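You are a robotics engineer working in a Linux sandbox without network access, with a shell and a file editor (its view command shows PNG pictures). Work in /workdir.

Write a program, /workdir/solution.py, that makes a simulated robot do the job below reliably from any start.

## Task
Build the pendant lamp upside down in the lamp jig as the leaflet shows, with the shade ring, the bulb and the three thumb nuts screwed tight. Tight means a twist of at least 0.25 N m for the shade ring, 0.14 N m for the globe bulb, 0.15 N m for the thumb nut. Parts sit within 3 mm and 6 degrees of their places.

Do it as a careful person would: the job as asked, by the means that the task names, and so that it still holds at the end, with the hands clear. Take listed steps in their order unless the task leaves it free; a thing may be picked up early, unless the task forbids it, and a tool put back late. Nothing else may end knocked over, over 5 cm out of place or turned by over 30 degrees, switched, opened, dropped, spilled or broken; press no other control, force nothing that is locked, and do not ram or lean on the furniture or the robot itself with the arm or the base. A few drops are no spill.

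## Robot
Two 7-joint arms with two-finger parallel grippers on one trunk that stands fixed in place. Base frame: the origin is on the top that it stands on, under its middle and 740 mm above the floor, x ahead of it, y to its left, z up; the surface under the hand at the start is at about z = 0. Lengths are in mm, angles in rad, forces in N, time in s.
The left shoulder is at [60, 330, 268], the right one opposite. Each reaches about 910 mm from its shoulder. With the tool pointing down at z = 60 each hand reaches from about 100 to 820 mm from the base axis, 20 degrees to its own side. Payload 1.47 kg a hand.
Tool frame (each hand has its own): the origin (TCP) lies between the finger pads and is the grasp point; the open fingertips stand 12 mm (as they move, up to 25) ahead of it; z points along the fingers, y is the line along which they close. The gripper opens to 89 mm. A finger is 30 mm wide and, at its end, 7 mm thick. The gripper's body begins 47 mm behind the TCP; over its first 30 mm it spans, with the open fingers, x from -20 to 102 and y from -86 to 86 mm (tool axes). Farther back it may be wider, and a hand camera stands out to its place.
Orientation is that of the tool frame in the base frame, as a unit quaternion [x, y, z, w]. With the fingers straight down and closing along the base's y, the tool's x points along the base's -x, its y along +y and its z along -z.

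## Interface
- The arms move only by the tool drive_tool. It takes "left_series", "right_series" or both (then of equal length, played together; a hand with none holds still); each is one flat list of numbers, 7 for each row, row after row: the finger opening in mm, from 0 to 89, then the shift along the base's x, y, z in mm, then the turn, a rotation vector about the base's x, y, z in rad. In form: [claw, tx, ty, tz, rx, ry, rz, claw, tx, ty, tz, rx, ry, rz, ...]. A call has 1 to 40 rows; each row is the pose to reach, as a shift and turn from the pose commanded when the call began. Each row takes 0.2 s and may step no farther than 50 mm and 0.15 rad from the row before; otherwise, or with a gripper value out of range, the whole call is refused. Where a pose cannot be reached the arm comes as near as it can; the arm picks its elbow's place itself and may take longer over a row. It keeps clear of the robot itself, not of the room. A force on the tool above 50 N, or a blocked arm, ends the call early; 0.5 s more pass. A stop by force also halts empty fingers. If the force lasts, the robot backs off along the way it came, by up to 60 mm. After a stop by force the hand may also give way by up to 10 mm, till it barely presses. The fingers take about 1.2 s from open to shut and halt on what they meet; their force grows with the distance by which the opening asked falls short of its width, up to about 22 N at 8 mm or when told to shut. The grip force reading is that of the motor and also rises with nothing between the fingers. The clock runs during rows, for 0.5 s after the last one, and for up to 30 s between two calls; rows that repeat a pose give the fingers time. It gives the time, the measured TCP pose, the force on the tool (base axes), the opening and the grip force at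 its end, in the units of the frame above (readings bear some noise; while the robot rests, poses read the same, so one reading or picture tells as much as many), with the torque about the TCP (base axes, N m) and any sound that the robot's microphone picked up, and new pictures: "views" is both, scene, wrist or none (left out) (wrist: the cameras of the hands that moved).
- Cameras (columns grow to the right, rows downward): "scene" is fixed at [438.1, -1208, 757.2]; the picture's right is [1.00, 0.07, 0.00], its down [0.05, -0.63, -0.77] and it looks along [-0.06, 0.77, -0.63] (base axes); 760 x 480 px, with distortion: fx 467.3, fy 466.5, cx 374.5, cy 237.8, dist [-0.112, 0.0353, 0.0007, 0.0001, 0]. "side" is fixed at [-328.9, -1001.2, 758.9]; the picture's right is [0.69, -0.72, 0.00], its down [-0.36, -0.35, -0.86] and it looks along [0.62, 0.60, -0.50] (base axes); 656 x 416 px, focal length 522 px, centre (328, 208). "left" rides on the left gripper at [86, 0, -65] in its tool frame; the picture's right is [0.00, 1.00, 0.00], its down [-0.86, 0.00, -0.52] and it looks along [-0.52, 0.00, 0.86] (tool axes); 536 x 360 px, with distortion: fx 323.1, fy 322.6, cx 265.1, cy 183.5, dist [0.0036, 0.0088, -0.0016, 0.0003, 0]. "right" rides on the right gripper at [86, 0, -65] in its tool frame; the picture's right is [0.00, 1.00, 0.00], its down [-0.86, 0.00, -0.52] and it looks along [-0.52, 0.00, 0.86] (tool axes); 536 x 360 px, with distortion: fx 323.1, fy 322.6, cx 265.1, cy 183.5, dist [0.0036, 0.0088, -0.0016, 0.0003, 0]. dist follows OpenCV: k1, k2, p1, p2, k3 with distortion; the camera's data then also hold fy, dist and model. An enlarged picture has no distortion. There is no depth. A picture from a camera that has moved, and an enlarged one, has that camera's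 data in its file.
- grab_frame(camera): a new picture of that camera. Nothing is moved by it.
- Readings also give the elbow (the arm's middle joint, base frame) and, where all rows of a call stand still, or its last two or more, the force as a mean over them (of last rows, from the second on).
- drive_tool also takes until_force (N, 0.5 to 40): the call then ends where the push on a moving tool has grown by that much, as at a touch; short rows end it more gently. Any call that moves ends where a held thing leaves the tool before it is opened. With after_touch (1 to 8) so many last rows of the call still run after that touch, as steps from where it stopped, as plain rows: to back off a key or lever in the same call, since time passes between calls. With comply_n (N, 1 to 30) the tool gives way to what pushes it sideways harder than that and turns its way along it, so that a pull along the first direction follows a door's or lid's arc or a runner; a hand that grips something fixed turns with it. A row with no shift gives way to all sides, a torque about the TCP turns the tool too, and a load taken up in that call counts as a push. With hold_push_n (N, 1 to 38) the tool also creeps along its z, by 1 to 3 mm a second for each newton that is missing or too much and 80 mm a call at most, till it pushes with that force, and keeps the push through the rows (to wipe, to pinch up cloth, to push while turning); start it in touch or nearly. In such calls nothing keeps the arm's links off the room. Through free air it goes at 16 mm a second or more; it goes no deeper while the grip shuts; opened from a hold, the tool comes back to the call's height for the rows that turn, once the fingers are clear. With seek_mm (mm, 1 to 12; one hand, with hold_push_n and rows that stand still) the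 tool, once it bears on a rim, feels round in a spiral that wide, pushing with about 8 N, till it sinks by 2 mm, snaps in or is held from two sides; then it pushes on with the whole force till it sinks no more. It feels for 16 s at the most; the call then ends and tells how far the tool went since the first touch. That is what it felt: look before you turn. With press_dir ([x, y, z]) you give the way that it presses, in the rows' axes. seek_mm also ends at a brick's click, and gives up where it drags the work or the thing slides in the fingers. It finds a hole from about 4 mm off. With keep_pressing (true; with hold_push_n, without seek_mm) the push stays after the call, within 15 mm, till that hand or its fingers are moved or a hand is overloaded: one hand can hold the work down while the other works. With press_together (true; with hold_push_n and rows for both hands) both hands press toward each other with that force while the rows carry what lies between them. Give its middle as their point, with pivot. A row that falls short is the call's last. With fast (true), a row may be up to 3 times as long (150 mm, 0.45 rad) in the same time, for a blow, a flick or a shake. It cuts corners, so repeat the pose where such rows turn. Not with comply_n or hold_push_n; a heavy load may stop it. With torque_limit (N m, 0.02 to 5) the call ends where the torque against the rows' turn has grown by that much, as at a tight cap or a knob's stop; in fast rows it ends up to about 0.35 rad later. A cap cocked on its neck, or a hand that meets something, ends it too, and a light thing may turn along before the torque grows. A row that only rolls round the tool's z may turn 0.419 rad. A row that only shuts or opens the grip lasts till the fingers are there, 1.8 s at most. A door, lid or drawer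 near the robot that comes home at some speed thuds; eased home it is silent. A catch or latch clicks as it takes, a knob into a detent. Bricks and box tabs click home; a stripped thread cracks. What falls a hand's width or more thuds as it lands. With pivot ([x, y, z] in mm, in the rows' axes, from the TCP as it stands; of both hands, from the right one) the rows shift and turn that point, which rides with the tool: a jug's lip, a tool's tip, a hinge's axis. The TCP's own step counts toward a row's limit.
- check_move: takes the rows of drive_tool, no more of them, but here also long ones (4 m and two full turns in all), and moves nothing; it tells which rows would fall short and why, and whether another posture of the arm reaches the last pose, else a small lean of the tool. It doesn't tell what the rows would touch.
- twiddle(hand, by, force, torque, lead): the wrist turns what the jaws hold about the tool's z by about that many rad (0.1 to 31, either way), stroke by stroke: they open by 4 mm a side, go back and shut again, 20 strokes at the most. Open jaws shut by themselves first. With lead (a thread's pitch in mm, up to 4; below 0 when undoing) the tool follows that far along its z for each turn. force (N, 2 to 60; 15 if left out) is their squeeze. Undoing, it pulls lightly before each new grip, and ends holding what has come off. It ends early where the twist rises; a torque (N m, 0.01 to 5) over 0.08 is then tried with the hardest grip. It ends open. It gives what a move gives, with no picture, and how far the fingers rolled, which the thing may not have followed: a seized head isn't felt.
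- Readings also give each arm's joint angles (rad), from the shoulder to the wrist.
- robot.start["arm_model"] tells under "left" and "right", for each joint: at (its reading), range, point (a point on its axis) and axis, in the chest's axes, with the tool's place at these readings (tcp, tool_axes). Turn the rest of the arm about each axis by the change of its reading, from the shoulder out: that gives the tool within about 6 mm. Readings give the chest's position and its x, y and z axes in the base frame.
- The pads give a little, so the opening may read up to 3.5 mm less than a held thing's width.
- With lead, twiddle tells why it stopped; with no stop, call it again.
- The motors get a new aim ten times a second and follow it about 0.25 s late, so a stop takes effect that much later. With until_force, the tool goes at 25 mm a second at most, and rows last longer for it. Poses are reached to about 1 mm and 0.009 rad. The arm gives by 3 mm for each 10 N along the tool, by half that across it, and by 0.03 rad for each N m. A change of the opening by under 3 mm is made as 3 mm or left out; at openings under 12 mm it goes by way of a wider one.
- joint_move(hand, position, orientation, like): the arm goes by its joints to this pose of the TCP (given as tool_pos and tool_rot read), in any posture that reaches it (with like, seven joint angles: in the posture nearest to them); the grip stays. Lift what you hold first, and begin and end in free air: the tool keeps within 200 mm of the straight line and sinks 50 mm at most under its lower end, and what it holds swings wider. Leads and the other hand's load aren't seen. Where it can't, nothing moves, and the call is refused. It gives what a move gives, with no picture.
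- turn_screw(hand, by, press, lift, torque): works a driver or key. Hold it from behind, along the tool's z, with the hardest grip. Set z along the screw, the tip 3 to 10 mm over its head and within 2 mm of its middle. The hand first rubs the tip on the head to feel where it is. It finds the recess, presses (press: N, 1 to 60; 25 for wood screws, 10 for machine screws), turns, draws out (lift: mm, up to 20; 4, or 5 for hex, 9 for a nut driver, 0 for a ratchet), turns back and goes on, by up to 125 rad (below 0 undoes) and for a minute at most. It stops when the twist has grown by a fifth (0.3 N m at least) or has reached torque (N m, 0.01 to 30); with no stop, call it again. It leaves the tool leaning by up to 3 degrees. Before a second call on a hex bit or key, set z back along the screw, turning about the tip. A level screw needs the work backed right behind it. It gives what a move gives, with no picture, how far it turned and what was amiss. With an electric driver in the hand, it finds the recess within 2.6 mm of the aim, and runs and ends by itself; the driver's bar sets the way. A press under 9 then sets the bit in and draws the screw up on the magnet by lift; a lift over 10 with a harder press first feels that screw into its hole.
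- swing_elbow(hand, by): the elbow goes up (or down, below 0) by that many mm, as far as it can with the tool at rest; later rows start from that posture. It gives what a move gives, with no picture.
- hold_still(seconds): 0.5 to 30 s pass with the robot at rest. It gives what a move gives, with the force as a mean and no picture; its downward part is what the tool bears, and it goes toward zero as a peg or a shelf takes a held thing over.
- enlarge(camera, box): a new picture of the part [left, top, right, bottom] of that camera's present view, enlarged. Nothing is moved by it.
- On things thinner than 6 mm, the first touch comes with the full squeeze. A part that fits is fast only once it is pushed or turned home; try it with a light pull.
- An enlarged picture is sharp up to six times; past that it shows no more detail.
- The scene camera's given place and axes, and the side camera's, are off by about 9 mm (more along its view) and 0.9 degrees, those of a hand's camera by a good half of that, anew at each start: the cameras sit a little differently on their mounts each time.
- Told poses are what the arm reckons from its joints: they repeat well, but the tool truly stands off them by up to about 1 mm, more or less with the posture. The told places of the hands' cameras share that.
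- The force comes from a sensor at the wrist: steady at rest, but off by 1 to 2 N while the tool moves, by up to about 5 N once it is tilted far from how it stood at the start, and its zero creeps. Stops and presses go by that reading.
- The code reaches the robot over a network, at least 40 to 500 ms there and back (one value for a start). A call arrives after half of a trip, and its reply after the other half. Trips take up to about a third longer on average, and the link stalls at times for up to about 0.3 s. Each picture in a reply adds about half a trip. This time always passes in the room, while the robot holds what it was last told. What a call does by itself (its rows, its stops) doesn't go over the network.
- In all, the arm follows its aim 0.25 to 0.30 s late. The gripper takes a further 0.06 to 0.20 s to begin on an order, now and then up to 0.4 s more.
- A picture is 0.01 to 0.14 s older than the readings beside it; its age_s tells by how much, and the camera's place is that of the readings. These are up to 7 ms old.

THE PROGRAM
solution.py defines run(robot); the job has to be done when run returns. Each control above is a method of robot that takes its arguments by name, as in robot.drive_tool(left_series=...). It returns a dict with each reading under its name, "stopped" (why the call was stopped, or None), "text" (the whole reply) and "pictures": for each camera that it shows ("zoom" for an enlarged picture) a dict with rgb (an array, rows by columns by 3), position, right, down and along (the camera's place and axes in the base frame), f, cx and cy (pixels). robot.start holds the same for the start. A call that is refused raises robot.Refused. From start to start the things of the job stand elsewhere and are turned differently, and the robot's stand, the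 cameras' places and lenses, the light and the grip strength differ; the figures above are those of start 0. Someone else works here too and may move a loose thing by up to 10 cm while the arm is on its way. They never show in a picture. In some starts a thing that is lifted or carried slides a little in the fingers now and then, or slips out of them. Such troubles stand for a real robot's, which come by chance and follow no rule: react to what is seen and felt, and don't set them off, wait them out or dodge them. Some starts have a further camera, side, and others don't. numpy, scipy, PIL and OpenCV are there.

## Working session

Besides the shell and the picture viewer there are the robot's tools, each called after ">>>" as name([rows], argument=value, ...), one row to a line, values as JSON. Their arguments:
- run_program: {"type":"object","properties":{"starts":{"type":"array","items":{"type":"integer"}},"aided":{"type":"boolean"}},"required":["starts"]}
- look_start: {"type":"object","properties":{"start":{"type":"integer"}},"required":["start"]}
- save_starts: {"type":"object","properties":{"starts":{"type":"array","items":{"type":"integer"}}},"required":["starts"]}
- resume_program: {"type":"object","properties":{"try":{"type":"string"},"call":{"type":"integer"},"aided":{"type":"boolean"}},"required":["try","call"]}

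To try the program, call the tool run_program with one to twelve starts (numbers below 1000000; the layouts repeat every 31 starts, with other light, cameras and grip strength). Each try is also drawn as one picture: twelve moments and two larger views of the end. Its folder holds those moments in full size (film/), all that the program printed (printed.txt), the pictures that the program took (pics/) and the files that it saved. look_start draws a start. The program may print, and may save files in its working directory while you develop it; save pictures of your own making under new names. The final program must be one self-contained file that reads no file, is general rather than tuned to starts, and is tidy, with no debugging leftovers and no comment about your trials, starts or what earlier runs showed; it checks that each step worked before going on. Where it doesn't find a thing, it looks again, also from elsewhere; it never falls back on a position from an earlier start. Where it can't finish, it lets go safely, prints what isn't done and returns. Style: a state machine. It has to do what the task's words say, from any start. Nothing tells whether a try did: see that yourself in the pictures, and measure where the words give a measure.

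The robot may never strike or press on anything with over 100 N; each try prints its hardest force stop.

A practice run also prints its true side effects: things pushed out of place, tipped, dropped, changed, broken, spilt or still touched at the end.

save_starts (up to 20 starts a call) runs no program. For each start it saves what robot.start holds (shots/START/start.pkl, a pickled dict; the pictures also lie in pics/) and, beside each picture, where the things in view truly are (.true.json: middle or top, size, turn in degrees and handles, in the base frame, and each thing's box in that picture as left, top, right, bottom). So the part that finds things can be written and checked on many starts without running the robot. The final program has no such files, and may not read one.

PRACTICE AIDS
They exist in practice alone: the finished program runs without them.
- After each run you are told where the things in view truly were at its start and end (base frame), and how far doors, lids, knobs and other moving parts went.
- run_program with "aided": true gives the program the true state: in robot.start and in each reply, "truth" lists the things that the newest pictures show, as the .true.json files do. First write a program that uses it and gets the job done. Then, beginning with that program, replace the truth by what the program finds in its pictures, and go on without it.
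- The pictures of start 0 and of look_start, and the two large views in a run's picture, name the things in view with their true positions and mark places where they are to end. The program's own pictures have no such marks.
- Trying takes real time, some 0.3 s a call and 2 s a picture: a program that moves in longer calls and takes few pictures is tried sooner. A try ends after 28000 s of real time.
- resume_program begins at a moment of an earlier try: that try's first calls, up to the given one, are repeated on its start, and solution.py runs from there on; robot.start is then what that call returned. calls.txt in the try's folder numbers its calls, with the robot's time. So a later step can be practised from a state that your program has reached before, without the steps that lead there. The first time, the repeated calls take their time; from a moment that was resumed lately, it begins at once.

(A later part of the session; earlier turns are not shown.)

```bash
cd /workdir/dev/src; cat 20_picture.py 25_mount.py 30_finding.py
```

```text
# ---------------------------------------------------------------------------
# Pictures and the fitting of edges
# ---------------------------------------------------------------------------

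PITCH = np.radians(31.15)
NOMINAL_MOUNT = Pose((86.25, 0, -64.6), [[0, -np.cos(PITCH), -np.sin(PITCH)], [1, 0, 0],
                                         [0, -np.sin(PITCH), np.cos(PITCH)]])


def ramp(value, low, high):
    return np.clip((value - low) / (high - low), 0, 1)


class Picture:
    """A picture from a hand's camera, freed of its distortion; the eye tells the mount and the table's tones."""

    def __init__(self, data, tool_place, opening, eye):
        self.matrix = np.array([[data['f'], 0, data['cx']], [0, data.get('fy', data['f']), data['cy']], [0, 0, 1]], float)
        rgb = np.ascontiguousarray(np.asarray(data['rgb'])[..., :3])
        self.size = np.array(rgb.shape[1::-1])
        maps = cv2.initUndistortRectifyMap(self.matrix, np.array(data.get('dist', np.zeros(5)), float), None, self.matrix,
                                           rgb.shape[1::-1], cv2.CV_32FC1)
        self.rgb = cv2.remap(rgb, *maps, cv2.INTER_CUBIC, borderMode=cv2.BORDER_REPLICATE)
        axes = turn(turn_vector(np.column_stack([data['right'], data['down'], data['along']])))
        self.tool, self.opening, self.eye = Pose(tool_place, axes @ NOMINAL_MOUNT.R.T), opening, eye
        self.fingers = Thing('fingers', self.tool, Shape(*finger_solids(opening)))

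    @cached_property
    def camera(self):
        return self.tool * self.eye.mount

    def project(self, points, camera=None):
        camera = camera or self.camera
        v = (np.asarray(points, float) - camera.p) @ camera.R @ self.matrix.T
        return np.clip(v[..., :2] / np.maximum(v[..., 2:], 1e-3), -9999, 9999)

    def contains(self, uv, border=2):
        return np.all((uv >= border) & (uv <= self.size - 1 - border), -1)

    @cached_property
    def tones(self):
        """Brightness and two colour contrasts, on a logarithmic scale."""
        r, g, b = np.log(cv2.GaussianBlur(self.rgb.astype(np.float32), (0, 0), 0.6) + 14).transpose(2, 0, 1)
        return np.dstack([(r + g + b) / 3, 1.2 * (r - g), 0.6 * (r + g) - 1.2 * b])

    @cached_property
    def colours(self):
        """How far each pixel is of each colour, as against the table top."""
        light, red, yellow = (self.tones - self.eye.table).transpose(2, 0, 1)
        grey, gold = ramp(-red - yellow, 0.12, 0.28), ramp(yellow, 0.14, 0.32) * ramp(-red, -0.35, -0.2)
        return {'white': grey * ramp(light, -0.25, 0.15), 'black': grey * ramp(-light, 0.05, 0.3), 'gold': gold,
                'red': ramp(red, 0.2, 0.45), 'wood': (1 - grey) * (1 - gold) * ramp(light, -0.1, 0.3)}

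    def outline(self, points):
        """1 within the outline of the convex body with these corners."""
        corners = cv2.convexHull(np.round(self.project(points) * 8).astype(np.int32))
        return cv2.fillConvexPoly(np.zeros(self.rgb.shape[:2], np.float32), corners, 1, shift=3)

    @cached_property
    def unhidden(self):
        """1 where the fingers leave the view free."""
        hidden = np.max([self.outline(self.tool(solid.hull)) for solid in self.fingers.shape.solids], 0)
        return cv2.erode(1 - hidden, np.ones((7, 7)))

    def sees(self, points, things):
        """Which points lie in the picture and are hidden neither by these things nor by the fingers."""
        seen = self.contains(self.project(points), 4) & ((points - self.camera.p) @ self.camera.axis > 20)
        rays = unit(self.camera.p - points)
        for thing in [*things, self.fingers]:
            along = ((thing.middle - points) * rays).sum(1)
            half = thing.shape.extent ** 2 - ((thing.middle - points) ** 2).sum(1) + along ** 2
            half = np.sqrt(np.maximum(half, 0))
            t, end = np.maximum(along - half, 0.8), np.minimum(along + half, np.linalg.norm(self.camera.p - points, axis=1))
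            slack = 1.0 if thing is self.fingers else -0.3
            for _ in range(60):
                live = np.flatnonzero(seen & (t < end))
                if not len(live):
                    break
                free = thing.distance(points[live] + t[live, None] * rays[live], True) - slack
                seen[live[free < 0]] = False
                t[live] += np.maximum(free, 1.0)
        return seen


def sample(image, uv):
    uv = np.asarray(uv, np.float32)
    return cv2.remap(image, uv[..., 0], uv[..., 1], cv2.INTER_LINEAR, borderMode=cv2.BORDER_REPLICATE)


class Freedom:
    """The ways in which a pose is in doubt: spreads of shifts (mm) and turns (rad) in the axes of a frame."""

    def __init__(self, frame, shifts, turns=(0, 0, 0)):
        spreads = np.array([*shifts, *turns], float)
        self.pivot = frame.p
        self.twists = (np.kron(np.eye(2), frame.R.T) * spreads[:, None])[spreads > 0]

    def moved(self, pose, amounts):
        twist = amounts @ self.twists
        return pose.turned(turn(twist[3:]), self.pivot).shifted(twist[:3])


STEP = 0.5


def edge_evidence(picture, thing, poses, others, reach):
    """For each visible edge point of the thing at poses[0]: how much the picture looks like an edge at offsets
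    across it, and by how many pixels each of the further poses moves it."""
    local, tangents = thing.shape.edges(poses[0].inverse()(picture.camera.p))
    seen = picture.sees(poses[0](local), [Thing(thing.kind, poses[0], thing.shape), *others])
    offsets = np.arange(-reach - 1, reach + 1.1, STEP)
    if not seen.any():
        return np.zeros((0, len(offsets) - 4)), np.zeros((0, len(poses) - 1))
    local, tangents = local[seen], tangents[seen]
    uv = picture.project(poses[0](local))
    along = unit(picture.project(poses[0](local + 0.1 * tangents)) - uv)
    across = along[:, ::-1] * (1, -1)
    lines = uv[:, None] + offsets[:, None] * across[:, None]
    tones = sum(sample(picture.tones, lines + k * along[:, None]) for k in (-1.2, 0, 1.2)) / 3
    slope = np.linalg.norm(tones[:, 3:-1] - tones[:, 1:-3], axis=-1)
    evidence = slope / (ndimage.maximum_filter1d(slope, 9, axis=1) + 0.06)
    moves = [((picture.project(pose(local)) - uv) * across).sum(1) for pose in poses[1:]]
    return evidence ** 2, np.column_stack(moves)


def fit(thing, pictures, freedom, others=()):
    """The pose within the freedom at which the thing's edges show best, how well they do, and how many were seen."""
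    count = len(freedom.twists)
    amounts, spread = np.zeros(count), np.eye(count)
    random = np.random.default_rng(0)
    others = [other for other in others if other is not thing]
    for reach in (40, 8, 4):
        poses = [freedom.moved(thing.pose, amounts + 0.02 * way) for way in np.vstack([np.zeros(count), np.eye(count)])]
        evidence, moves = (np.vstack(part) for part in zip(*(edge_evidence(p, thing, poses, others, reach) for p in pictures)))
        if len(evidence) < 12:
            return thing.pose, 0.0, len(evidence)
        moves, rows, centre = moves / 0.02, np.arange(len(evidence)), amounts
        mean_square = moves.T @ moves / len(moves)
        for width in {40: (16, 9, 5, 3), 8: (2.5, 1.4, 0.8), 4: (0.6, 0.3, 0.15)}[reach]:
            spread = np.linalg.cholesky(np.linalg.inv(mean_square / width ** 2 + np.eye(count) * max(0.5, 2 / width)))
            widest = np.sqrt(np.diag(spread.T @ mean_square @ spread)).max()
            smooth = ndimage.gaussian_filter1d(evidence, max(0.3, 0.1 * widest * min(count, 4) ** 0.5) / STEP, axis=1)
            smooth /= np.sqrt(np.maximum(smooth.max(1, keepdims=True), 0.3))
            tries = amounts + np.vstack([np.zeros(count), random.standard_normal((250 * count, count)) @ spread.T])
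            index = np.clip(((tries - centre) @ moves.T + reach) / STEP, 0, evidence.shape[1] - 1.001)
            low = index.astype(int)
            scores = (smooth[rows, low] * (1 + low - index) + smooth[rows, low + 1] * (index - low)).mean(1)
            scores -= 0.5 * (tries ** 2).sum(1) / (1.5 * len(rows) + 60)
            amounts = tries[np.argsort(-scores)[:1 if width > 1 else 6]].mean(0)
    index = np.round(((amounts - centre) @ moves.T + reach) / STEP).astype(int).clip(0, evidence.shape[1] - 1)
    return freedom.moved(thing.pose, amounts), float(ndimage.maximum_filter1d(evidence, 3, axis=1)[rows, index].mean()), len(rows)


# ---------------------------------------------------------------------------
# Where a hand's camera truly sits, from the outline of its own fingers
# ---------------------------------------------------------------------------

FINGER_LINES = [((15.5, 2.8, 10.37), (15.5, 6.3, 10.37), 5, Z), ((15.5, 7.31, 8.37), (15.5, 7.31, -2.63), 14, Y),
                ((7.68, 14.14, -9), (7.68, 14.14, -26), 28, Y), ((12, -0.06, 10.97), (-11, -0.06, 10.97), 20, Z),
                ((-14.54, -0.06, 6), (-14.54, -0.06, -18), 28, -X)]


def camera_mount(pictures):
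    """The camera's pose in the tool frame, from several pictures taken with the fingers wide open."""
    lens, rows = pictures[0], []
    for side, (start, end, count, outward) in product((1, -1), FINGER_LINES):
        line = np.linspace(start, end, count) + Y * lens.opening / 2
        rows += [np.array([point, unit(line[-1] - line[0]), outward]) * (1, side, 1) for point in line]
    points, tangents, outwards = np.transpose(rows, (1, 0, 2))
    grey = cv2.GaussianBlur(np.mean([p.rgb.mean(2) for p in pictures], 0).astype(np.float32), (0, 0), 0.7)

    def mount(x):
        return Pose(NOMINAL_MOUNT.p + 5 * x[:3], turn(0.008 * x[3:6]) @ NOMINAL_MOUNT.R)

    def pixels(x, places=points):
        return lens.project(places, mount(x))

    def normals(x):
        across = unit(pixels(x, points + 0.1 * tangents) - pixels(x))[:, ::-1] * (1, -1)
        return across * np.sign((across * (pixels(x, points + 0.1 * outwards) - pixels(x))).sum(1, keepdims=True))

    def slopes(x, reach):
        offsets = np.arange(-reach, reach + 0.01, 0.25)
        lines = pixels(x)[:, None] + offsets[:, None] * normals(x)[:, None]
        return offsets, np.gradient(sample(grey, lines), axis=1) * lens.contains(lines, 3)

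    x = np.zeros(7)
    offsets, slope = slopes(x, 45)
    moves = np.column_stack([((pixels(way) - pixels(x)) * normals(x)).sum(1) for way in np.eye(7)])
    tries = np.random.default_rng(0).standard_normal((20000, 7))
    index = np.clip((tries @ moves.T - offsets[0]) * 4, 0, len(offsets) - 1).astype(int)
    x = tries[ndimage.gaussian_filter1d(np.tanh(slope), 6, axis=1)[np.arange(len(points)), index].sum(1).argmax()]
    for reach in (6, 4, 3, 3):
        offsets, slope = slopes(x, reach)
        weights = np.maximum(slope - 0.6 * slope.max(1, keepdims=True), 0) + 1e-9
        across, clear = normals(x), (slope.max(1) > 0.8) & lens.contains(pixels(x), 5)
        found = pixels(x) + across * (weights @ offsets / weights.sum(1))[:, None]
        x = least_squares(lambda x: np.append((((pixels(x) - found) * across).sum(1) + 0.3 * x[6])[clear] / 0.2, x),
                          x, loss='soft_l1').x
    return mount(x)


class Eye:
    """What is known of a hand's camera."""

    def __init__(self):
        self.mount, self.table = NOMINAL_MOUNT, None

    def calibrate(self, pictures):
        self.mount = camera_mount(pictures)
        self.table = np.median(np.vstack([p.tones[p.unhidden > 0][::11] for p in pictures]), 0)


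# ---------------------------------------------------------------------------
# Finding things: patches of colour in a plan view, then a fit of the edges
# ---------------------------------------------------------------------------

GOOD_FIT = 0.3


def resting(kind, degrees=0, height=0):
    """The pose of a thing that rests on a level surface, leaning toward x by this much."""
    pose = Pose(R=turn(Y * np.radians(degrees)))
    hull = pose(SHAPES[kind].hull)
    return pose.shifted((height - hull[:, 2].min()) * Z - pose(SHAPES[kind].middle) * (degrees > 0) * (X + Y))


class Looks:
    """Patches are (colour, point on the thing, radius); rests are the poses in which the thing may be met."""

    def __init__(self, patches, rests, period=0.0, first_yaw=0.0):
        self.patches, self.rests, self.period, self.first_yaw = patches, rests, period, first_yaw


def tube_looks(kind, colour, *more_rests):
    height = SHAPES[kind].hull[:, 2].max()
    return Looks([(colour, (0, 0, height), 60)], [resting(kind), *more_rests])


LYING = {'socket': 95, 'bulb': 79}
LOOKS = {
    'leaflet': Looks([('white', (0, y, 6), 60) for y in (-200, -70, 70, 200)], [Pose()], 1.2, -0.6),
    'shade': Looks([('black', (0, 0, 79.5), 140)] + [('gold', stud + 88 * Z, 12) for stud in STUDS], [Pose()], 2 * np.pi / 3),
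    'guard': Looks([('gold', (0, 0, KNOB_TOP), 25)] + [('gold', eye + 3 * Z, 25) for eye in STUDS], [Pose()], 2 * np.pi / 3),
    'block': Looks([('wood', (0, 0, 38), 100)], [Pose()], np.pi),
    'jig': Looks([('wood', (0, 0, JIG_TOP), 80)], [Pose()], np.pi),
    'bulb': Looks([('white', (0, 0, GLOBE), 32), ('white', (0, 0, 25), 22)], [resting('bulb', LYING['bulb'])]),
    'sleeve': tube_looks('sleeve', 'black'),
    'collar': tube_looks('collar', 'gold'),
    'ring': tube_looks('ring', 'white'),
    'socket': Looks([('white', (0, 0, 92), 27), ('white', (0, 0, 58), 27), ('black', (0, 0, 33), 32), ('black', (0, 0, 14), 22)],
                    [Pose(), *(resting('socket', degrees) for degrees in (LYING['socket'], 60, 47))]),
    'washer': tube_looks('washer', 'red', resting('washer', 0, 15)),
    'rest': Looks([('wood', (0, 0, 3), 70), ('wood', (0, 0, 15), 70)], [Pose()], np.pi),
    'nut': tube_looks('nut', 'gold'),
}


class PlanView:
    """Several pictures laid over each other on level planes."""
    CELL = 2.0

    def __init__(self, pictures, low, high):
        self.pictures, self.low, self.layers = pictures, np.array([*low[:2], 0.0]), {}
        xs, ys = (np.arange(low[k], high[k], self.CELL) for k in (0, 1))
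        self.points = np.stack(np.broadcast_arrays(xs[None], ys[:, None], 0.0), -1)
        self.weights = [(np.linalg.norm(self.points - p.camera.p, axis=-1) / 400).astype(np.float32) ** -4
                        * ((self.points - p.camera.p) @ p.camera.axis > 30) for p in pictures]

    def layer(self, colour, level):
        if (colour, level) not in self.layers:
            total, weight = 0, 0.002
            for picture, trust in zip(self.pictures, self.weights):
                plane = np.column_stack([X * self.CELL, Y * self.CELL, self.low + level * Z - picture.camera.p])
                both = np.dstack([picture.colours[colour] * picture.unhidden, picture.unhidden]).astype(np.float32)
                both = cv2.warpPerspective(both, picture.matrix @ picture.camera.R.T @ plane, trust.shape[::-1],
                                           flags=cv2.INTER_LINEAR | cv2.WARP_INVERSE_MAP)
                total, weight = total + both[..., 0] * trust, weight + both[..., 1] * trust
            self.layers[colour, level] = np.float32((total + 0.001 * (colour == 'wood')) / weight)
        return self.layers[colour, level]

    def match(self, thing, patches):
        """For each place: by how much the colours inside the thing's outline exceed those just outside it."""
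        reach = max(np.linalg.norm(thing.pose(point)[:2]) + radius for _, point, radius in patches)
        steps = np.arange(-int(reach / self.CELL), int(reach / self.CELL) + 1) * self.CELL
        grid, kernels = np.stack(np.broadcast_arrays(steps[None], steps[:, None], 0.0), -1), {}
        for colour, point, radius in patches:
            centre = thing.pose(point)
            near = np.linalg.norm(grid - centre * (X + Y), axis=-1) < radius
            distance = np.min([thing.distance(grid[near] + (centre[2] + up) * Z, True) for up in (-1, 8, 16, 22)], 0)
            inside, outside = (distance < 0.3) & (distance > -14), (distance > 2) & (distance < 9)
            kernel = kernels.setdefault((colour, round(centre[2])), np.zeros(near.shape, np.float32))
            kernel[near] += (inside / max(inside.sum(), 1) - outside / max(outside.sum(), 1)) / len(patches)
        return sum(cv2.filter2D(self.layer(*key), -1, kernel) for key, kernel in kernels.items())

    def candidates(self, kind, allowed):
        """(score, pose) of the best matches, for each way in which the thing may rest."""
        looks, found = LOOKS[kind], []
        for rest in looks.rests:
            period = 2 * np.pi if rest.tilt > 0.1 else looks.period
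            reach = np.linalg.norm(rest(SHAPES[kind].hull)[:, :2], axis=1).max()
            yaws = looks.first_yaw + around(int(1 + period * reach / 8)) * period / (2 * np.pi)
            scores = np.array([self.match(Thing(kind, upright((0, 0, 0), yaw) * rest), looks.patches) for yaw in yaws])
            best = scores.max(0) * allowed
            peaks = np.argwhere((best == ndimage.maximum_filter(best, 9)) & (best > 0.12))
            found += [(best[i, j], upright(self.points[i, j], yaws[scores[:, i, j].argmax()]) * rest) for i, j in peaks]
        return sorted(found, key=lambda pair: -pair[0])


def resting_freedom(thing, shift=4.0):
    """How a thing on the table may stand otherwise than was thought."""
    if thing.pose.tilt > 0.3 and thing.kind != 'shade':
        frame = upright(thing.middle, np.arctan2(thing.pose.axis[1], thing.pose.axis[0]))
        return Freedom(frame, (shift, shift, 1.5), (0, 0.07 if thing.kind == 'socket' else 0.02, 0.1))
    return Freedom(thing.pose, (shift, shift, 0.5), (0, 0, 6 / thing.shape.extent * bool(LOOKS[thing.kind].period)))


def best_views(thing, pictures, others, count=3):
    hull = thing.pose(thing.shape.hull[::max(1, len(thing.shape.hull) // 24)])
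    hull[:, 2] = np.maximum(hull[:, 2], 2)
    worth = [p.sees(hull, others).mean() / np.linalg.norm(p.camera.p - thing.middle) for p in pictures]
    return [pictures[k] for k in np.argsort(worth)[::-1][:count] if worth[k] > 0]


def turn_tab(socket, pictures):
    """Turns the socket about its axis to where its tab covers the most black and the least else."""
    body, tab = socket.shape.solids
    poses, scores = [socket.pose * upright((0, 0, 0), yaw) for yaw in around(45) / 2], np.zeros(45)
    for picture in pictures:
        gain = (picture.colours['black'] - 0.5) * picture.unhidden * (1 - picture.outline(socket.pose(body.hull)))
        scores += [(gain * picture.outline(pose(tab.hull))).sum() for pose in poses]
    socket.pose = poses[ndimage.gaussian_filter1d(scores, 1, mode='wrap').argmax()]


def turn_studs(shade, picture):
    """Turns the shade about its axis to where its studs cover the most gold, if any shows."""
    poses = [shade.pose * upright((0, 0, 0), yaw) for yaw in np.linspace(-np.pi / 3, np.pi / 3, 150, endpoint=False)]
    uv = picture.project([pose(np.vstack([STUDS + z * Z for z in (84, 88, 92)])) for pose in poses])
    gold = ndimage.gaussian_filter1d((sample(picture.colours['gold'], uv) * picture.contains(uv)).sum(1), 1, mode='wrap')
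    if gold.max() > 1.5:
        shade.pose = poses[gold.argmax()]


def find(kind, view, allowed, others):
    """The thing of this kind that shows best in the view, apart from the others; None if none shows."""
    rivals = [other for other in others if {kind, other.kind} != {'washer', 'rest'}]
    best, best_worth, fits = None, 0.6, 0
    for score, pose in view.candidates(kind, allowed):
        thing = Thing(kind, pose)
        core = np.array([thing.middle, thing.middle * (X + Y) + 2 * Z])
        if score + 0.55 < best_worth or fits == 10:
            break
        if any(other.distance(core).min() < 7 for other in rivals):
            continue
        fits += 1
        pictures = best_views(thing, view.pictures, others)
        if pictures:
            thing.pose, quality, _ = fit(thing, pictures, resting_freedom(thing), others)
            if quality > GOOD_FIT and score + quality > best_worth:
                best, best_worth = thing, score + quality
    return best
```

```bash
cd /workdir/dev/src; cat 40_chain.py 45_bench.py; cat 70_scout.py
```

```text
# ---------------------------------------------------------------------------
# Kinematics and the bulk of an arm
# ---------------------------------------------------------------------------

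WIDE = 88.8
LINK_BALLS = 10


def tip_reach(opening):
    """How far the fingertips stand ahead of the TCP; the fingers ride on 55 mm links."""
    return 11.0 + np.sqrt(55.0 ** 2 - (35.5 - (WIDE - opening) / 2) ** 2) - 42.0


def finger_solids(opening):
    half, tip = opening / 2, tip_reach(opening)
    return [Slab((-15.5, side * half, tip - back), (15.5, side * (half + thick), tip - front))
            for side in (1, -1) for thick, front, back in ((7.3, 0, 16), (13, 16, 40), (30, 40, 75))]


def hand_balls(opening):
    """Balls (x, y, z, radius) in the tool frame that fill the fingers, the body and the camera."""
    half, tip = opening / 2, tip_reach(opening)
    balls = [(x, side * (half + out), tip - back, radius) for side in (1, -1)
             for out, back, radius, span in ((3.6, 3.6, 3.7, 12.5), (3.6, 10, 3.7, 12.5), (6, 20, 6.5, 9.5),
                                             (6, 32, 7, 9), (11, 46, 10, 8), (26, 61, 13, 6))
             for x in np.linspace(-span, span, 5 if radius < 5 else 3)]
    balls += [(0, y, -68, 21) for y in (-30, 0, 30)] + [(0, y, -95, 30) for y in (-28, 28)]
    balls += [(0, 0, -125, 43), (0, 0, -165, 46), (55, 0, -100, 10), (72, 0, -88, 10), (-43, 0, -92, 19)]
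    balls += [(x, y, z, 13) for y in (-9, 9) for x, z in ((86, -67), (93, -80))]
    return np.array(balls, float)


class Chain:
    """Kinematics of one arm; every method takes a batch of joint vectors."""

    def __init__(self, model, chest):
        self.limits = np.array(model['range'])
        self.zero = np.array(model['at'])
        self.axes = unit(np.array(model['axis']) @ chest.R.T)
        self.points = chest(model['point'])
        self.tcp = chest(model['tcp'])
        self.tool = turn(turn_vector(chest.R @ np.array(model['tool_axes']).T))
        self.crosses = [np.cross(axis, np.eye(3)).T for axis in self.axes]
        self.shoulder = self.points[1]

    def forward(self, q):
        """Tool places, tool axes, joint places and joint axes."""
        q = np.atleast_2d(q) - self.zero
        R, shift = np.tile(np.eye(3), (len(q), 1, 1)), np.zeros((len(q), 3))
        points, axes = [], []
        for i, cross in enumerate(self.crosses):
            points.append(R @ self.points[i] + shift)
            axes.append(R @ self.axes[i])
            angle = q[:, i, None, None]
            R = R @ (np.eye(3) + np.sin(angle) * cross + (1 - np.cos(angle)) * (cross @ cross))
            shift = points[-1] - R @ self.points[i]
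        return R @ self.tcp + shift, R @ self.tool, np.stack(points, 1), np.stack(axes, 1)

    def solve(self, q, p, R, free, roll=True, rounds=30):
        """Least joint motion toward the poses; gives the joints and which of them arrived."""
        q = np.array(q, float)
        for _ in range(rounds):
            place, frame, points, axes = self.forward(q)
            if roll:
                spin, spins = turn_vector(R @ frame.transpose(0, 2, 1)), axes
            else:
                along = frame[:, :, 2]
                spin = np.cross(along, R[..., 2])
                spins = axes - along[:, None] * (axes * along[:, None]).sum(-1, keepdims=True)
            error = np.hstack([p - place, 300 * spin])
            miss = np.linalg.norm(error, axis=1)
            if miss.max() < 0.05:
                break
            J = np.concatenate([np.cross(axes, place[:, None] - points), 300 * spins], 2)[:, free]
            normal = J @ J.transpose(0, 2, 1) + 40 * np.eye(len(free))
            step = np.linalg.solve(normal, J @ error[..., None])[..., 0]
            q[:, free] += step / np.maximum(1, np.abs(step).max(1, keepdims=True) / 0.5)
        return q, (miss < 0.5) & ((frame[:, :, 2] * R[..., 2]).sum(-1) > 0)

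    def postures(self, p, R):
        """Postures over a range of elbow swings that point the tool as asked, its roll aside."""
        sense = self.axes[0, 2]
        bearing = np.arctan2(p[1] - self.shoulder[1], p[0] - self.shoulder[0])
        bends = (0.0,) if R[2, 2] < -0.95 else (0.0, 1.3, -1.3)
        seeds = [(sense * bearing - 0.8 * swivel, -0.2, swivel, 2.0, bend, 1.3, 0.0)
                 for swivel in np.linspace(-1.25, 1.25, 11) for bend in bends]
        q, arrived = self.solve(seeds, p, R, [0, 1, 3, 4, 5], roll=False)
        q[:, [0, 4]] = wrap(q[:, [0, 4]])
        q = q[arrived & (self.slack(q)[:, :6].min(1) > 0.06)]
        return q[np.unique(np.round(q, 1), axis=0, return_index=True)[1]]

    def rolled(self, q, R):
        """The same postures with the last joint set so that the tool has the axes R."""
        _, frame, _, axes = self.forward(q)
        q = q.copy()
        sine = (np.cross(frame[:, :, 0], R[:, 0]) * axes[:, 6]).sum(1)
        q[:, 6] = wrap(q[:, 6] + np.arctan2(sine, frame[:, :, 0] @ R[:, 0]))
        return q

    def slack(self, q):
        return np.minimum(q - self.limits[:, 0], self.limits[:, 1] - q)

    def link_balls(self, q):
        """Centres (posture, ball, 3) and radii of balls that fill the links."""
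        place, frame, points, axes = self.forward(q)
        shoulder, elbow, wrist = points[:, 1], points[:, 3], points[:, 4]
        forearm = axes[:, 4] * np.sign(((wrist - elbow) * axes[:, 4]).sum(1, keepdims=True))
        centres = [shoulder + (points[:, 2] - shoulder) * t for t in (0.35, 0.7)] + [elbow]
        centres += [wrist - forearm * back for back in (320, 240, 160, 80, 0)]
        centres += [place - frame[:, :, 2] * back for back in (247, 200)]
        return np.stack(centres, 1), np.array([75, 70, 85, 70, 55, 55, 60, 70, 62, 50], float)


# ---------------------------------------------------------------------------
# The bench, as far as it is known
# ---------------------------------------------------------------------------

def mast_distance(points):
    foot = np.hypot(np.maximum(np.hypot(points[..., 0], points[..., 1]) - 65, 0), np.maximum(points[..., 2] - 140, 0))
    return np.minimum(foot, np.hypot(points[..., 0] + 20, points[..., 1]) - 35)


def column_distance(points, shoulder):
    return np.hypot(np.hypot(points[..., 0] - shoulder[0], points[..., 1] - shoulder[1]),
                    np.maximum(points[..., 2] - shoulder[2], 0)) - np.where(points[..., 2] > 140, 122, 70)


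class Bench:
    """The things that have been seen, and bounds within which the room is known to be free."""

    def __init__(self):
        self.things, self.shoulders = [], []
        self.left_bound, self.front_bound = 520.0, 650.0

    def all(self, kind):
        return [thing for thing in self.things if thing.kind == kind]

    def one(self, kind):
        return next(iter(self.all(kind)), None)

    def besides(self, *things):
        return [thing for thing in self.things if thing not in things]

    def add(self, thing):
        self.things.append(thing)
        self.left_bound = max(self.left_bound, thing.middle[1] + 190)
        if thing.kind == 'leaflet':
            self.front_bound = thing.pose.p[0] + 200

    def distance(self, points, ignore=()):
        """Distance to the nearest thing."""
        distance = np.full(points.shape[:-1], 130.0)
        for thing in self.besides(*ignore):
            near = np.linalg.norm(points - thing.middle, axis=-1) < thing.shape.extent + 130
            if near.any():
                distance[near] = np.minimum(distance[near], thing.distance(points[near]))
        return distance

    def wall_distance(self, points):
        return np.minimum(self.left_bound - points[..., 1], self.front_bound - points[..., 0])

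    def open_top(self, points):
        """Which points of the table top are taken neither by the robot nor by the leaflet."""
        free = np.min([mast_distance(points), *(column_distance(points, shoulder) for shoulder in self.shoulders)], 0) > 10
        for leaflet in self.all('leaflet'):
            ahead, aside, _ = np.moveaxis(leaflet.pose.inverse()(points), -1, 0)
            free &= ahead < np.where(np.abs(aside) < 215, 30, 150)
        return free


@contextmanager
def imagining(poses):
    """Lets things have other poses for a while."""
    real = {thing: thing.pose for thing in poses}
    try:
        for thing, pose in poses.items():
            thing.pose = pose
        yield
    finally:
        for thing, pose in real.items():
            thing.pose = pose


# ---------------------------------------------------------------------------
# Keeping track of things
# ---------------------------------------------------------------------------

class Scout:
    """Keeps the bench up to date from pictures."""

    def __init__(self, bench, planner):
        self.bench, self.planner = bench, planner

    @property
    def missing(self):
        present = Counter(thing.kind for thing in self.bench.things)
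        return list((Counter([*LOOKS, 'nut', 'nut']) - present).elements())

    def discover(self, pictures, low=(60, -800), high=(740, 850)):
        """Adds to the bench those of the missing things that show between these corners."""
        view = PlanView(pictures, low, high)
        for kind in self.missing:
            allowed, jig = self.bench.open_top(view.points), self.bench.one('jig')
            if jig:
                allowed &= (np.abs(view.points[..., 1] - jig.pose.p[1]) < 620) & (view.points[..., 0] < jig.pose.p[0] + 280)
            thing = find(kind, view, allowed, self.bench.things)
            if thing:
                self.bench.add(thing)
                if kind == 'socket':
                    turn_tab(thing, best_views(thing, pictures, self.bench.besides(thing), 8))

    def sight(self, thing, pictures, reach):
        """Finds a loose thing again within that far of where it was; it keeps its turn about its axis if it can."""
        half, old = reach + thing.shape.extent + 20, thing.pose
        view = PlanView(pictures, thing.middle - half, thing.middle + half)
        near = np.linalg.norm((view.points - thing.middle)[..., :2], axis=-1) < reach
        found = find(thing.kind, view, near & self.bench.open_top(view.points), self.bench.besides(thing))
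        if found:
            kept, period = swing(old.axis, found.pose.axis) @ old.R, LOOKS[thing.kind].period
            spin = wrap(Pose(R=kept.T @ found.pose.R).yaw, period) if period else 0
            thing.pose = Pose(found.pose.p, kept @ turn(Z * spin))
        return bool(found)

    def review(self, pictures, place):
        """Finds anew the loose things round the place, and forgets those that ought to show but do not."""
        for thing in self.planner.loose:
            in_view = max(p.sees(thing.pose(thing.shape.hull) + Z, self.bench.besides(thing)).mean() for p in pictures)
            if flat_distance(thing.middle, place) < 260 and in_view > 0.7 and not self.sight(thing, pictures, 40):
                self.bench.things.remove(thing)

    def refine(self, thing, pictures, frame, shifts, turns, others):
        """Fits the thing's pose, trying a wider doubt as well; False if it does not show."""
        pose, quality, _ = fit(thing, pictures, Freedom(frame, shifts, turns), others)
        wide = Thing(thing.kind, fit(thing, pictures, Freedom(frame, 4 * np.array(shifts), 4 * np.array(turns)), others)[0])
        far_pose, far_quality, _ = fit(wide, pictures, Freedom(frame, shifts, turns), others)
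        if far_quality > quality + 0.05:
            pose, quality = far_pose, far_quality
        if quality > GOOD_FIT:
            thing.pose = pose
        return quality > GOOD_FIT

    def sight_load(self, arm, picture):
        """Measures how the load sits in the grip."""
        thing, tool = arm.load, picture.tool
        thing.pose = tool * arm.grasp
        axis = thing.pose.axis
        across = unit(np.cross(tool.R[:, 1], axis))
        frame = Pose(tool(Z * (tip_reach(arm.gap) - 8)), np.column_stack([across, np.cross(axis, across), axis]))
        if not self.refine(thing, [picture], frame, *PARTS[thing.kind].play, self.bench.besides(thing)):
            raise Trouble(f'the {thing.kind} does not show in the grip')
        arm.grasp = tool.inverse() * thing.pose

    def sight_seat(self, thing, pictures):
        """Measures where that stands which the thing goes onto; the rest of the lamp moves with it."""
        base = self.bench.one(PARTS[thing.kind].onto)
        entry = self.planner.place(thing, PARTS[thing.kind].entry)
        if thing.kind == 'nut':
            seen, others = Thing('stud', self.planner.place(thing, 0)), [thing]
        else:
            seen, others = Thing(base.kind, base.pose), self.bench.besides(base)
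        turns = {'jig': (0, 0, 0.02), 'shade': (0.012, 0.012, 0.02)}.get(seen.kind, (0, 0, 0))
        before = seen.pose
        if not self.refine(seen, pictures, entry, (2, 2, 1), turns, others):
            return False
        motion = seen.pose * before.inverse()
        for other in [base] if base.kind == 'jig' else self.planner.mounted:
            other.pose = motion * other.pose if other is base else other.pose.shifted(motion(entry.p) - entry.p)
        return True

    def sight_placed(self, thing, pictures):
        """Measures a thing that has been let go on the lamp; False if it does not show there."""
        part, shade = PARTS[thing.kind], self.bench.one('shade')
        if thing.kind in ('shade', 'bulb'):
            turn_studs(shade, pictures[-1])
        lean = 0.06 if thing.kind == 'bulb' else 0.015
        self.sight_seat(thing, pictures)
        return self.refine(thing, pictures, thing.pose, (1, 1, 2.5), (lean, lean, 0.02 * (thing.shape.extent > 100)),
                           self.bench.besides(thing))
```

```bash
cd /workdir/dev/src; cat 50_arm.py
```

```text
# ---------------------------------------------------------------------------
# One arm: readings, straight moves, planned travel
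# ---------------------------------------------------------------------------

YAWS = around(24)
TOUCH, HOVER = 4.0, 80.0


class Trouble(Exception):
    """A step did not work as planned."""


class Approach(NamedTuple):
    """A goal for the tool, the pose from which it is driven to, and the posture there."""
    cost: float
    goal: Pose
    hover: Pose
    joints: np.ndarray


class Link:
    """The robot, with its newest readings."""

    def __init__(self, robot):
        self.robot, self.reading = robot, dict(robot.start)

    def call(self, control, **arguments):
        try:
            reply = getattr(self.robot, control)(**arguments)
        except self.robot.Refused as refusal:
            return {'stopped': f'refused: {refusal}'}
        if 'left_tool_pos' in reply:
            self.reading = reply
        return reply


class Arm:
    def __init__(self, link, side, bench):
        self.link, self.side, self.bench, self.eye = link, side, bench, Eye()
        chest = Pose(link.reading['chest position'], np.array(link.reading['chest axes']).T)
        self.chain = Chain(link.reading['arm_model'][side], chest)
        bench.shoulders.append(self.chain.shoulder)
        self.opening = min(89.0, self.gap)
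        self.other = self.load = self.grasp = None
        self.parked, self.barred, self.known_postures = False, [], {}

    def read(self, name):
        return np.array(self.link.reading[f'{self.side}_{name}'], float)

    @property
    def pose(self):
        return Pose(self.read('tool_pos'), Rotation.from_quat(self.read('tool_rot')).as_matrix())

    @property
    def joints(self):
        return self.read('joint angles')

    @property
    def gap(self):
        return float(self.read('finger_gap'))

    def look(self):
        reply = self.link.call('grab_frame', camera=self.side)
        self.expect(reply.get('stopped'))
        return Picture(reply['pictures'][self.side], self.pose.p, self.gap, self.eye)

    # -- straight moves

    def expect(self, stopped):
        """Raises unless the call ran to its end."""
        if stopped:
            raise Trouble(stopped)

    def act(self, control, **arguments):
        """Makes a call that moves this arm; gives why it was stopped, if it was."""
        self.parked = False
        stopped = self.link.call(control, **arguments)['stopped']
        if self.load is not None:
            self.load.pose = self.pose * self.grasp
        return stopped

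    def play(self, rows, **options):
        """Plays rows of (shift, turn vector) at the present opening."""
        series = [float(value) for shift, spin in rows for value in (self.opening, *shift, *spin)]
        return self.act('drive_tool', **{self.side + '_series': series}, **options)

    def shift(self, by, spin=(0, 0, 0), step=40.0, rest=0, **options):
        by, spin = np.array(by, float), np.array(spin, float)
        count = int(np.clip(np.ceil(max(np.linalg.norm(by) / step, np.linalg.norm(spin) / 0.14)), 1, 40 - rest))
        shares = np.minimum(np.arange(1, count + rest + 1) / count, 1)
        return self.play([(by * share, spin * share) for share in shares], **options)

    def drive(self, goal, **options):
        return self.shift(goal.p - self.pose.p, turn_vector(goal.R @ self.pose.R.T), **options)

    def settle(self, goal):
        """Drives to the goal and takes up what the arm misses it by."""
        for _ in range(3):
            self.expect(self.drive(goal, step=20))
            if np.linalg.norm(goal.p - self.pose.p) + 60 * np.linalg.norm(turn_vector(goal.R @ self.pose.R.T)) < 0.6:
                break

    def feel(self, goal, direction, step):
        """Creeps along the line to the goal till something bears on the tool; gives how far short it ended."""
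        unloaded, short = self.read('force'), (goal.p - self.pose.p) @ direction
        for _ in range(20):
            remainder, before = max(short - 12 * step, 0), short
            stopped = self.drive(goal.shifted(-direction * remainder), step=step, until_force=TOUCH)
            if stopped and 'as much as was asked' not in stopped:
                raise Trouble(stopped)
            short = (goal.p - self.pose.p) @ direction
            if before - short < 0.8 or not (stopped or remainder) or (unloaded - self.read('force')) @ direction > 2.2:
                break
        return short

    def set_opening(self, opening):
        opening = float(np.clip(opening, 0, 89))
        if abs(opening - self.gap) > 2 or abs(opening - self.opening) > 2:
            self.opening = opening
            self.shift((0, 0, 0), rest=1)

    def take(self, thing):
        self.load, self.grasp = thing, self.pose.inverse() * thing.pose

    def holds(self):
        return self.load is not None and self.gap > self.opening + 3.5

    def let_go(self, opening):
        """Opens the fingers and draws them back from what they held."""
        self.load = None
        self.set_opening(opening)
        if self.pose.p[2] < 290:
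            self.expect(self.shift(-HOVER * self.pose.axis, step=20))

    # -- clearance

    def balls(self):
        """The balls of the hand, and the corners of its load."""
        if self.load is None:
            return hand_balls(self.gap)
        hull = self.grasp(self.load.shape.hull)
        return np.vstack([hand_balls(self.gap), np.column_stack([hull, np.zeros(len(hull))])])

    def bulk(self, q, balls):
        """Centres and radii of the balls of the links and, after them, of the hand, in these postures."""
        place, frame, _, _ = self.chain.forward(q)
        links, radii = self.chain.link_balls(q)
        return np.hstack([links, balls[:, :3] @ frame.transpose(0, 2, 1) + place[:, None]]), np.append(radii, balls[:, 3])

    def arm_room(self, q, balls, ignore=(), mind_other=False):
        """Least clearance, in each posture, of the links from things and of the whole arm from walls and robot."""
        centres, radii = self.bulk(q, balls[(balls[:, 3] > 8) | (balls[:, 3] == 0)])
        free = np.min([self.bench.wall_distance(centres), mast_distance(centres),
                       column_distance(centres, self.other.chain.shoulder)], 0)
        links, wrist = centres[:, :LINK_BALLS], LINK_BALLS - 3
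        free[:, wrist:] = np.minimum(free[:, wrist:], column_distance(centres[:, wrist:], self.chain.shoulder))
        free[:, :LINK_BALLS] = np.min([free[:, :LINK_BALLS], self.bench.distance(links, ignore), links[..., 2]], 0)
        if mind_other:
            far, far_radii = self.other.bulk(self.other.joints, self.other.balls())
            free = np.minimum(free, (np.linalg.norm(centres[:, :, None] - far[0], axis=-1) - far_radii).min(2))
        return (free - radii).min(1)

    def hand_room(self, goal, hover, openings, ignore):
        """Least clearance of the hand at the goal, on its way back or up from there, and above the hover."""
        balls = np.vstack([hand_balls(opening) for opening in openings])
        centres, radii = goal(balls[:, :3]), balls[:, 3]
        if (centres[:, 2] - radii - 8 * (radii > 8)).min() < -1.5:
            return -np.inf
        ways = np.array([-goal.axis * d for d in (0, 12, 28, 48, 70)] + [Z * 20, Z * 45]
                        + [hover.p - goal.p + Z * d for d in (0, 25, 50, 75, 100)])
        return (self.bench.distance(centres + ways[:, None], ignore) - radii - 4 * (radii > 8)).min()

    # -- postures

    def postures(self, goal, ignore=()):
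        """(cost, joints) of the postures that reach the goal, best first."""
        key = (*np.round(goal.p / 4), *np.round(goal.axis * 40))
        if key not in self.known_postures:
            self.known_postures[key] = self.chain.postures(goal.p, goal.R)
        if not len(self.known_postures[key]):
            return []
        q = self.chain.rolled(self.known_postures[key], goal.R)
        free, slack = self.arm_room(q, hand_balls(60), ignore), self.chain.slack(q)
        cost = (0.5 * q[:, 2] ** 2 + 0.05 * np.abs(q - self.joints).sum(1) + np.maximum(0, 40 - free) / 20
                + 6 * np.maximum(0, 0.45 - slack[:, 6]) + 6 * np.maximum(0, 0.25 - slack[:, :6].min(1))
                + 4 * np.maximum(0, 1.3 - q[:, 3]) + 3 * np.clip(0.35 - q[:, 5], 0, 0.5))
        usable = (free > 0) & (slack.min(1) > 0.08) & (q[:, 3] > 0.5)
        return [(cost[k], q[k]) for k in np.argsort(cost) if usable[k]]

    def follow(self, q, goal):
        """The joints that a straight move from q to the goal would end in, or None."""
        place, frame, _, _ = self.chain.forward(q)
        spin = turn_vector(goal.R @ frame[0].T)
        count = int(max(1, np.linalg.norm(goal.p - place[0]) / 50, np.linalg.norm(spin) / 0.2))
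        q = np.atleast_2d(q)
        for share in np.arange(1, count + 1) / count:
            q, arrived = self.chain.solve(q, place[0] + (goal.p - place[0]) * share, turn(spin * share) @ frame[0],
                                          list(range(7)), rounds=8)
            if not arrived[0] or self.chain.slack(q).min() < -0.02 or q[0, 3] < 0.42:
                return None
        return q[0]

    def is_barred(self, goal):
        return any(np.linalg.norm(goal.p - bar.p) < 5 and np.allclose(goal.R, bar.R, atol=0.4) and goal.axis @ bar.axis > 0.99
                   for bar in self.barred)

    def approaches(self, goals, back=0.0, up=0.0, openings=(), ignore=(), enough=24):
        """Yields the ways to these (cost, goal), best first, each from a hover that far back or up."""
        rated = []
        for cost, goal in goals:
            hover = goal.shifted(up * Z - back * goal.axis)
            room = self.hand_room(goal, hover, openings, ignore) if openings else 99
            if room > 0.5 and not self.is_barred(goal):
                rated.append((cost + max(0, 14 - room) / 4, goal, hover))
        rated.sort(key=lambda way: way[0])
        for first in range(0, len(rated), enough):
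            ways = [(cost + more, goal, hover, q) for cost, goal, hover in rated[first:first + enough]
                    for more, q in self.postures(goal, ignore)[:2]]
            for cost, goal, hover, q in sorted(ways, key=lambda way: way[0]):
                q = self.follow(q, hover)
                if q is not None and self.arm_room(q, hand_balls(60), ignore)[0] > 0:
                    yield Approach(cost, goal, hover, q)

    # -- travel

    def clearances(self, q):
        """In each posture: the room of hand and load among the things, and that of the arm in the room."""
        balls = self.balls()
        centres, radii = self.bulk(q, balls)
        centres, radii = centres[:, LINK_BALLS:], radii[LINK_BALLS:]
        room = (np.minimum(self.bench.distance(centres, [self.load]), centres[..., 2]) - radii).min(1)
        return room, self.arm_room(q, balls, [self.load], mind_other=True)

    def can_swing(self, start, end):
        """Whether a move by the joints stays near the straight line, clear of all, and the shade about level."""
        shares = np.linspace(0, 1, int(4 + np.abs(end - start).max() / 0.04))[:, None]
        q = start + (end - start) * shares
        place, frame, _, _ = self.chain.forward(q)
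        if np.linalg.norm(place - place[0] - (place[-1] - place[0]) * shares, axis=1).max() > 190:
            return False
        if place[:, 2].min() < place[[0, -1], 2].min() - 45:
            return False
        if self.load is not None and self.load.kind == 'shade' and (frame @ self.grasp.axis)[:, 2].min() < np.cos(0.4):
            return False
        room, free = self.clearances(q)
        return room.min() > 20 and free.min() > min(10, free[0] - 3, max(free[-1] - 3, 0))

    def ascent(self, pose, q, back=0.0):
        """The poses and joints on a way back and then straight up, for as far as it is free."""
        corner = pose.shifted(-back * pose.axis)
        poses = [pose.shifted(-d * pose.axis) for d in np.arange(0, back, 15)]
        first, joints = len(poses), []
        poses += [corner.shifted(Z * d) for d in np.arange(0, max(420 - corner.p[2], 1), 15)]
        for pose in poses:
            q = self.follow(q, pose) if joints else q
            if q is None:
                break
            joints.append(q)
        room, free = self.clearances(np.array(joints))
        blocked = (room < min(3, room[0] - 1.5)) | (free < min(0, free[0] - 3))
        return list(zip(poses, joints))[first:blocked.argmax() if blocked.any() else None]

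    def waypoints(self, *poses):
        """Postures high up, in front of the shoulder and toward these poses, by way of which a swing may go."""
        shoulder, found = self.chain.shoulder * (X + Y), []
        for pose, place in product(poses, [shoulder + 400 * X, *(pose.p * (X + Y) for pose in poses)]):
            reach = np.clip(flat_distance(place, shoulder), 330, 520)
            q = self.chain.postures(shoulder + reach * unit(place - shoulder) + 350 * Z, pose.R)
            found += list(self.chain.rolled(q, pose.R)) if len(q) else []
        return sorted((q for q in found if self.chain.slack(q).min() > 0.08), key=lambda q: abs(q[2]) + abs(q[4]) / 2)[:24]

    def route(self, goal, q):
        """The lowest way to the goal: (straight legs, postures to swing to, the pose that those end in)."""
        def stage(stages, height):
            return next((stage for stage in stages if stage[0].p[2] >= height), stages[-1])

        descent = self.ascent(goal, q)
        ascents = [stages for stages in (self.ascent(self.pose, self.joints, back) for back in (0, 45, 90)) if stages]
        for stages in ascents:
            for height in np.arange(min(stages[0][0].p[2], goal.p[2]), 420, 15):
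                (up, start), (over, end) = stage(stages, height), stage(descent, height)
                if self.can_swing(start, end):
                    return [stages[0][0], up], [end], over
        waypoints = self.waypoints(self.pose, goal)
        for stages, height in product(ascents, (260, 340, 420)):
            (up, start), (over, end) = stage(stages, height), stage(descent, height)
            firsts = [way for way in waypoints if self.can_swing(start, way)][:6]
            lasts = [way for way in waypoints if firsts and self.can_swing(way, end)][:6]
            for first, last in sorted(product(firsts, lasts), key=lambda pair: pair[0] is not pair[1]):
                if first is last or self.can_swing(first, last):
                    return [stages[0][0], up], [first, end] if first is last else [first, last, end], over
        return None

    def swing_to(self, pose, q):
        return self.act('joint_move', hand=self.side, position=pose.p.tolist(), like=q.tolist(),
                        orientation=Rotation.from_matrix(pose.R).as_quat().tolist())

    def travel(self, approach):
        """Brings the tool to the approach's hover; False if there is no way."""
        route = self.route(approach.hover, approach.joints)
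        if route is None:
            return False
        legs, stops, over = route
        for leg in legs:
            if np.linalg.norm(leg.p - self.pose.p) > 3:
                self.expect(self.drive(leg))
        for stop in stops:
            place, frame, _, _ = self.chain.forward(stop)
            stopped = self.swing_to(over if stop is stops[-1] else Pose(place[0], frame[0]), stop)
            if stopped and stopped.startswith('refused'):
                return False
            self.expect(stopped)
        if over.p[2] > approach.hover.p[2] + 2:
            self.expect(self.drive(approach.hover))
        return np.linalg.norm(self.pose.p - approach.hover.p) < 6

    def go(self, approaches):
        """Travels to the first of the approaches that can be got to."""
        for approach in islice(approaches, 8):
            if self.travel(approach):
                return approach
        raise Trouble(f'the {self.side} hand finds no way')

    def go_above(self, place):
        return self.go(self.approaches([(0, tool_down(place, yaw)) for yaw in YAWS]))

    def look_around(self, place):
        """Four pictures from above the place, a quarter turn apart."""
        self.set_opening(89)
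        self.go_above(place)
        q, pose, pictures = self.joints, self.pose, []
        sense = self.chain.forward(q)[3][0, 6, 2]
        for roll in np.array([-2.36, -0.79, 0.79, 2.36]) * (1 if q[6] < 0 else -1):
            self.expect(self.swing_to(pose.turned(turn(Z * (roll - q[6]) * sense)), np.append(q[:6], roll)))
            pictures.append(self.look())
        return pictures

    def park(self):
        """Out of the other arm's way, as far to its own side as the room allows."""
        if not self.parked:
            shoulder = self.chain.shoulder
            places = [shoulder * (X + Y) + 400 * heading(b * np.sign(shoulder[1])) + 370 * Z for b in (1.0, 0.55, 0.05)]
            self.go(self.approaches([(3 * k, tool_down(place, yaw)) for k, place in enumerate(places) for yaw in YAWS]))
            self.parked = True
```

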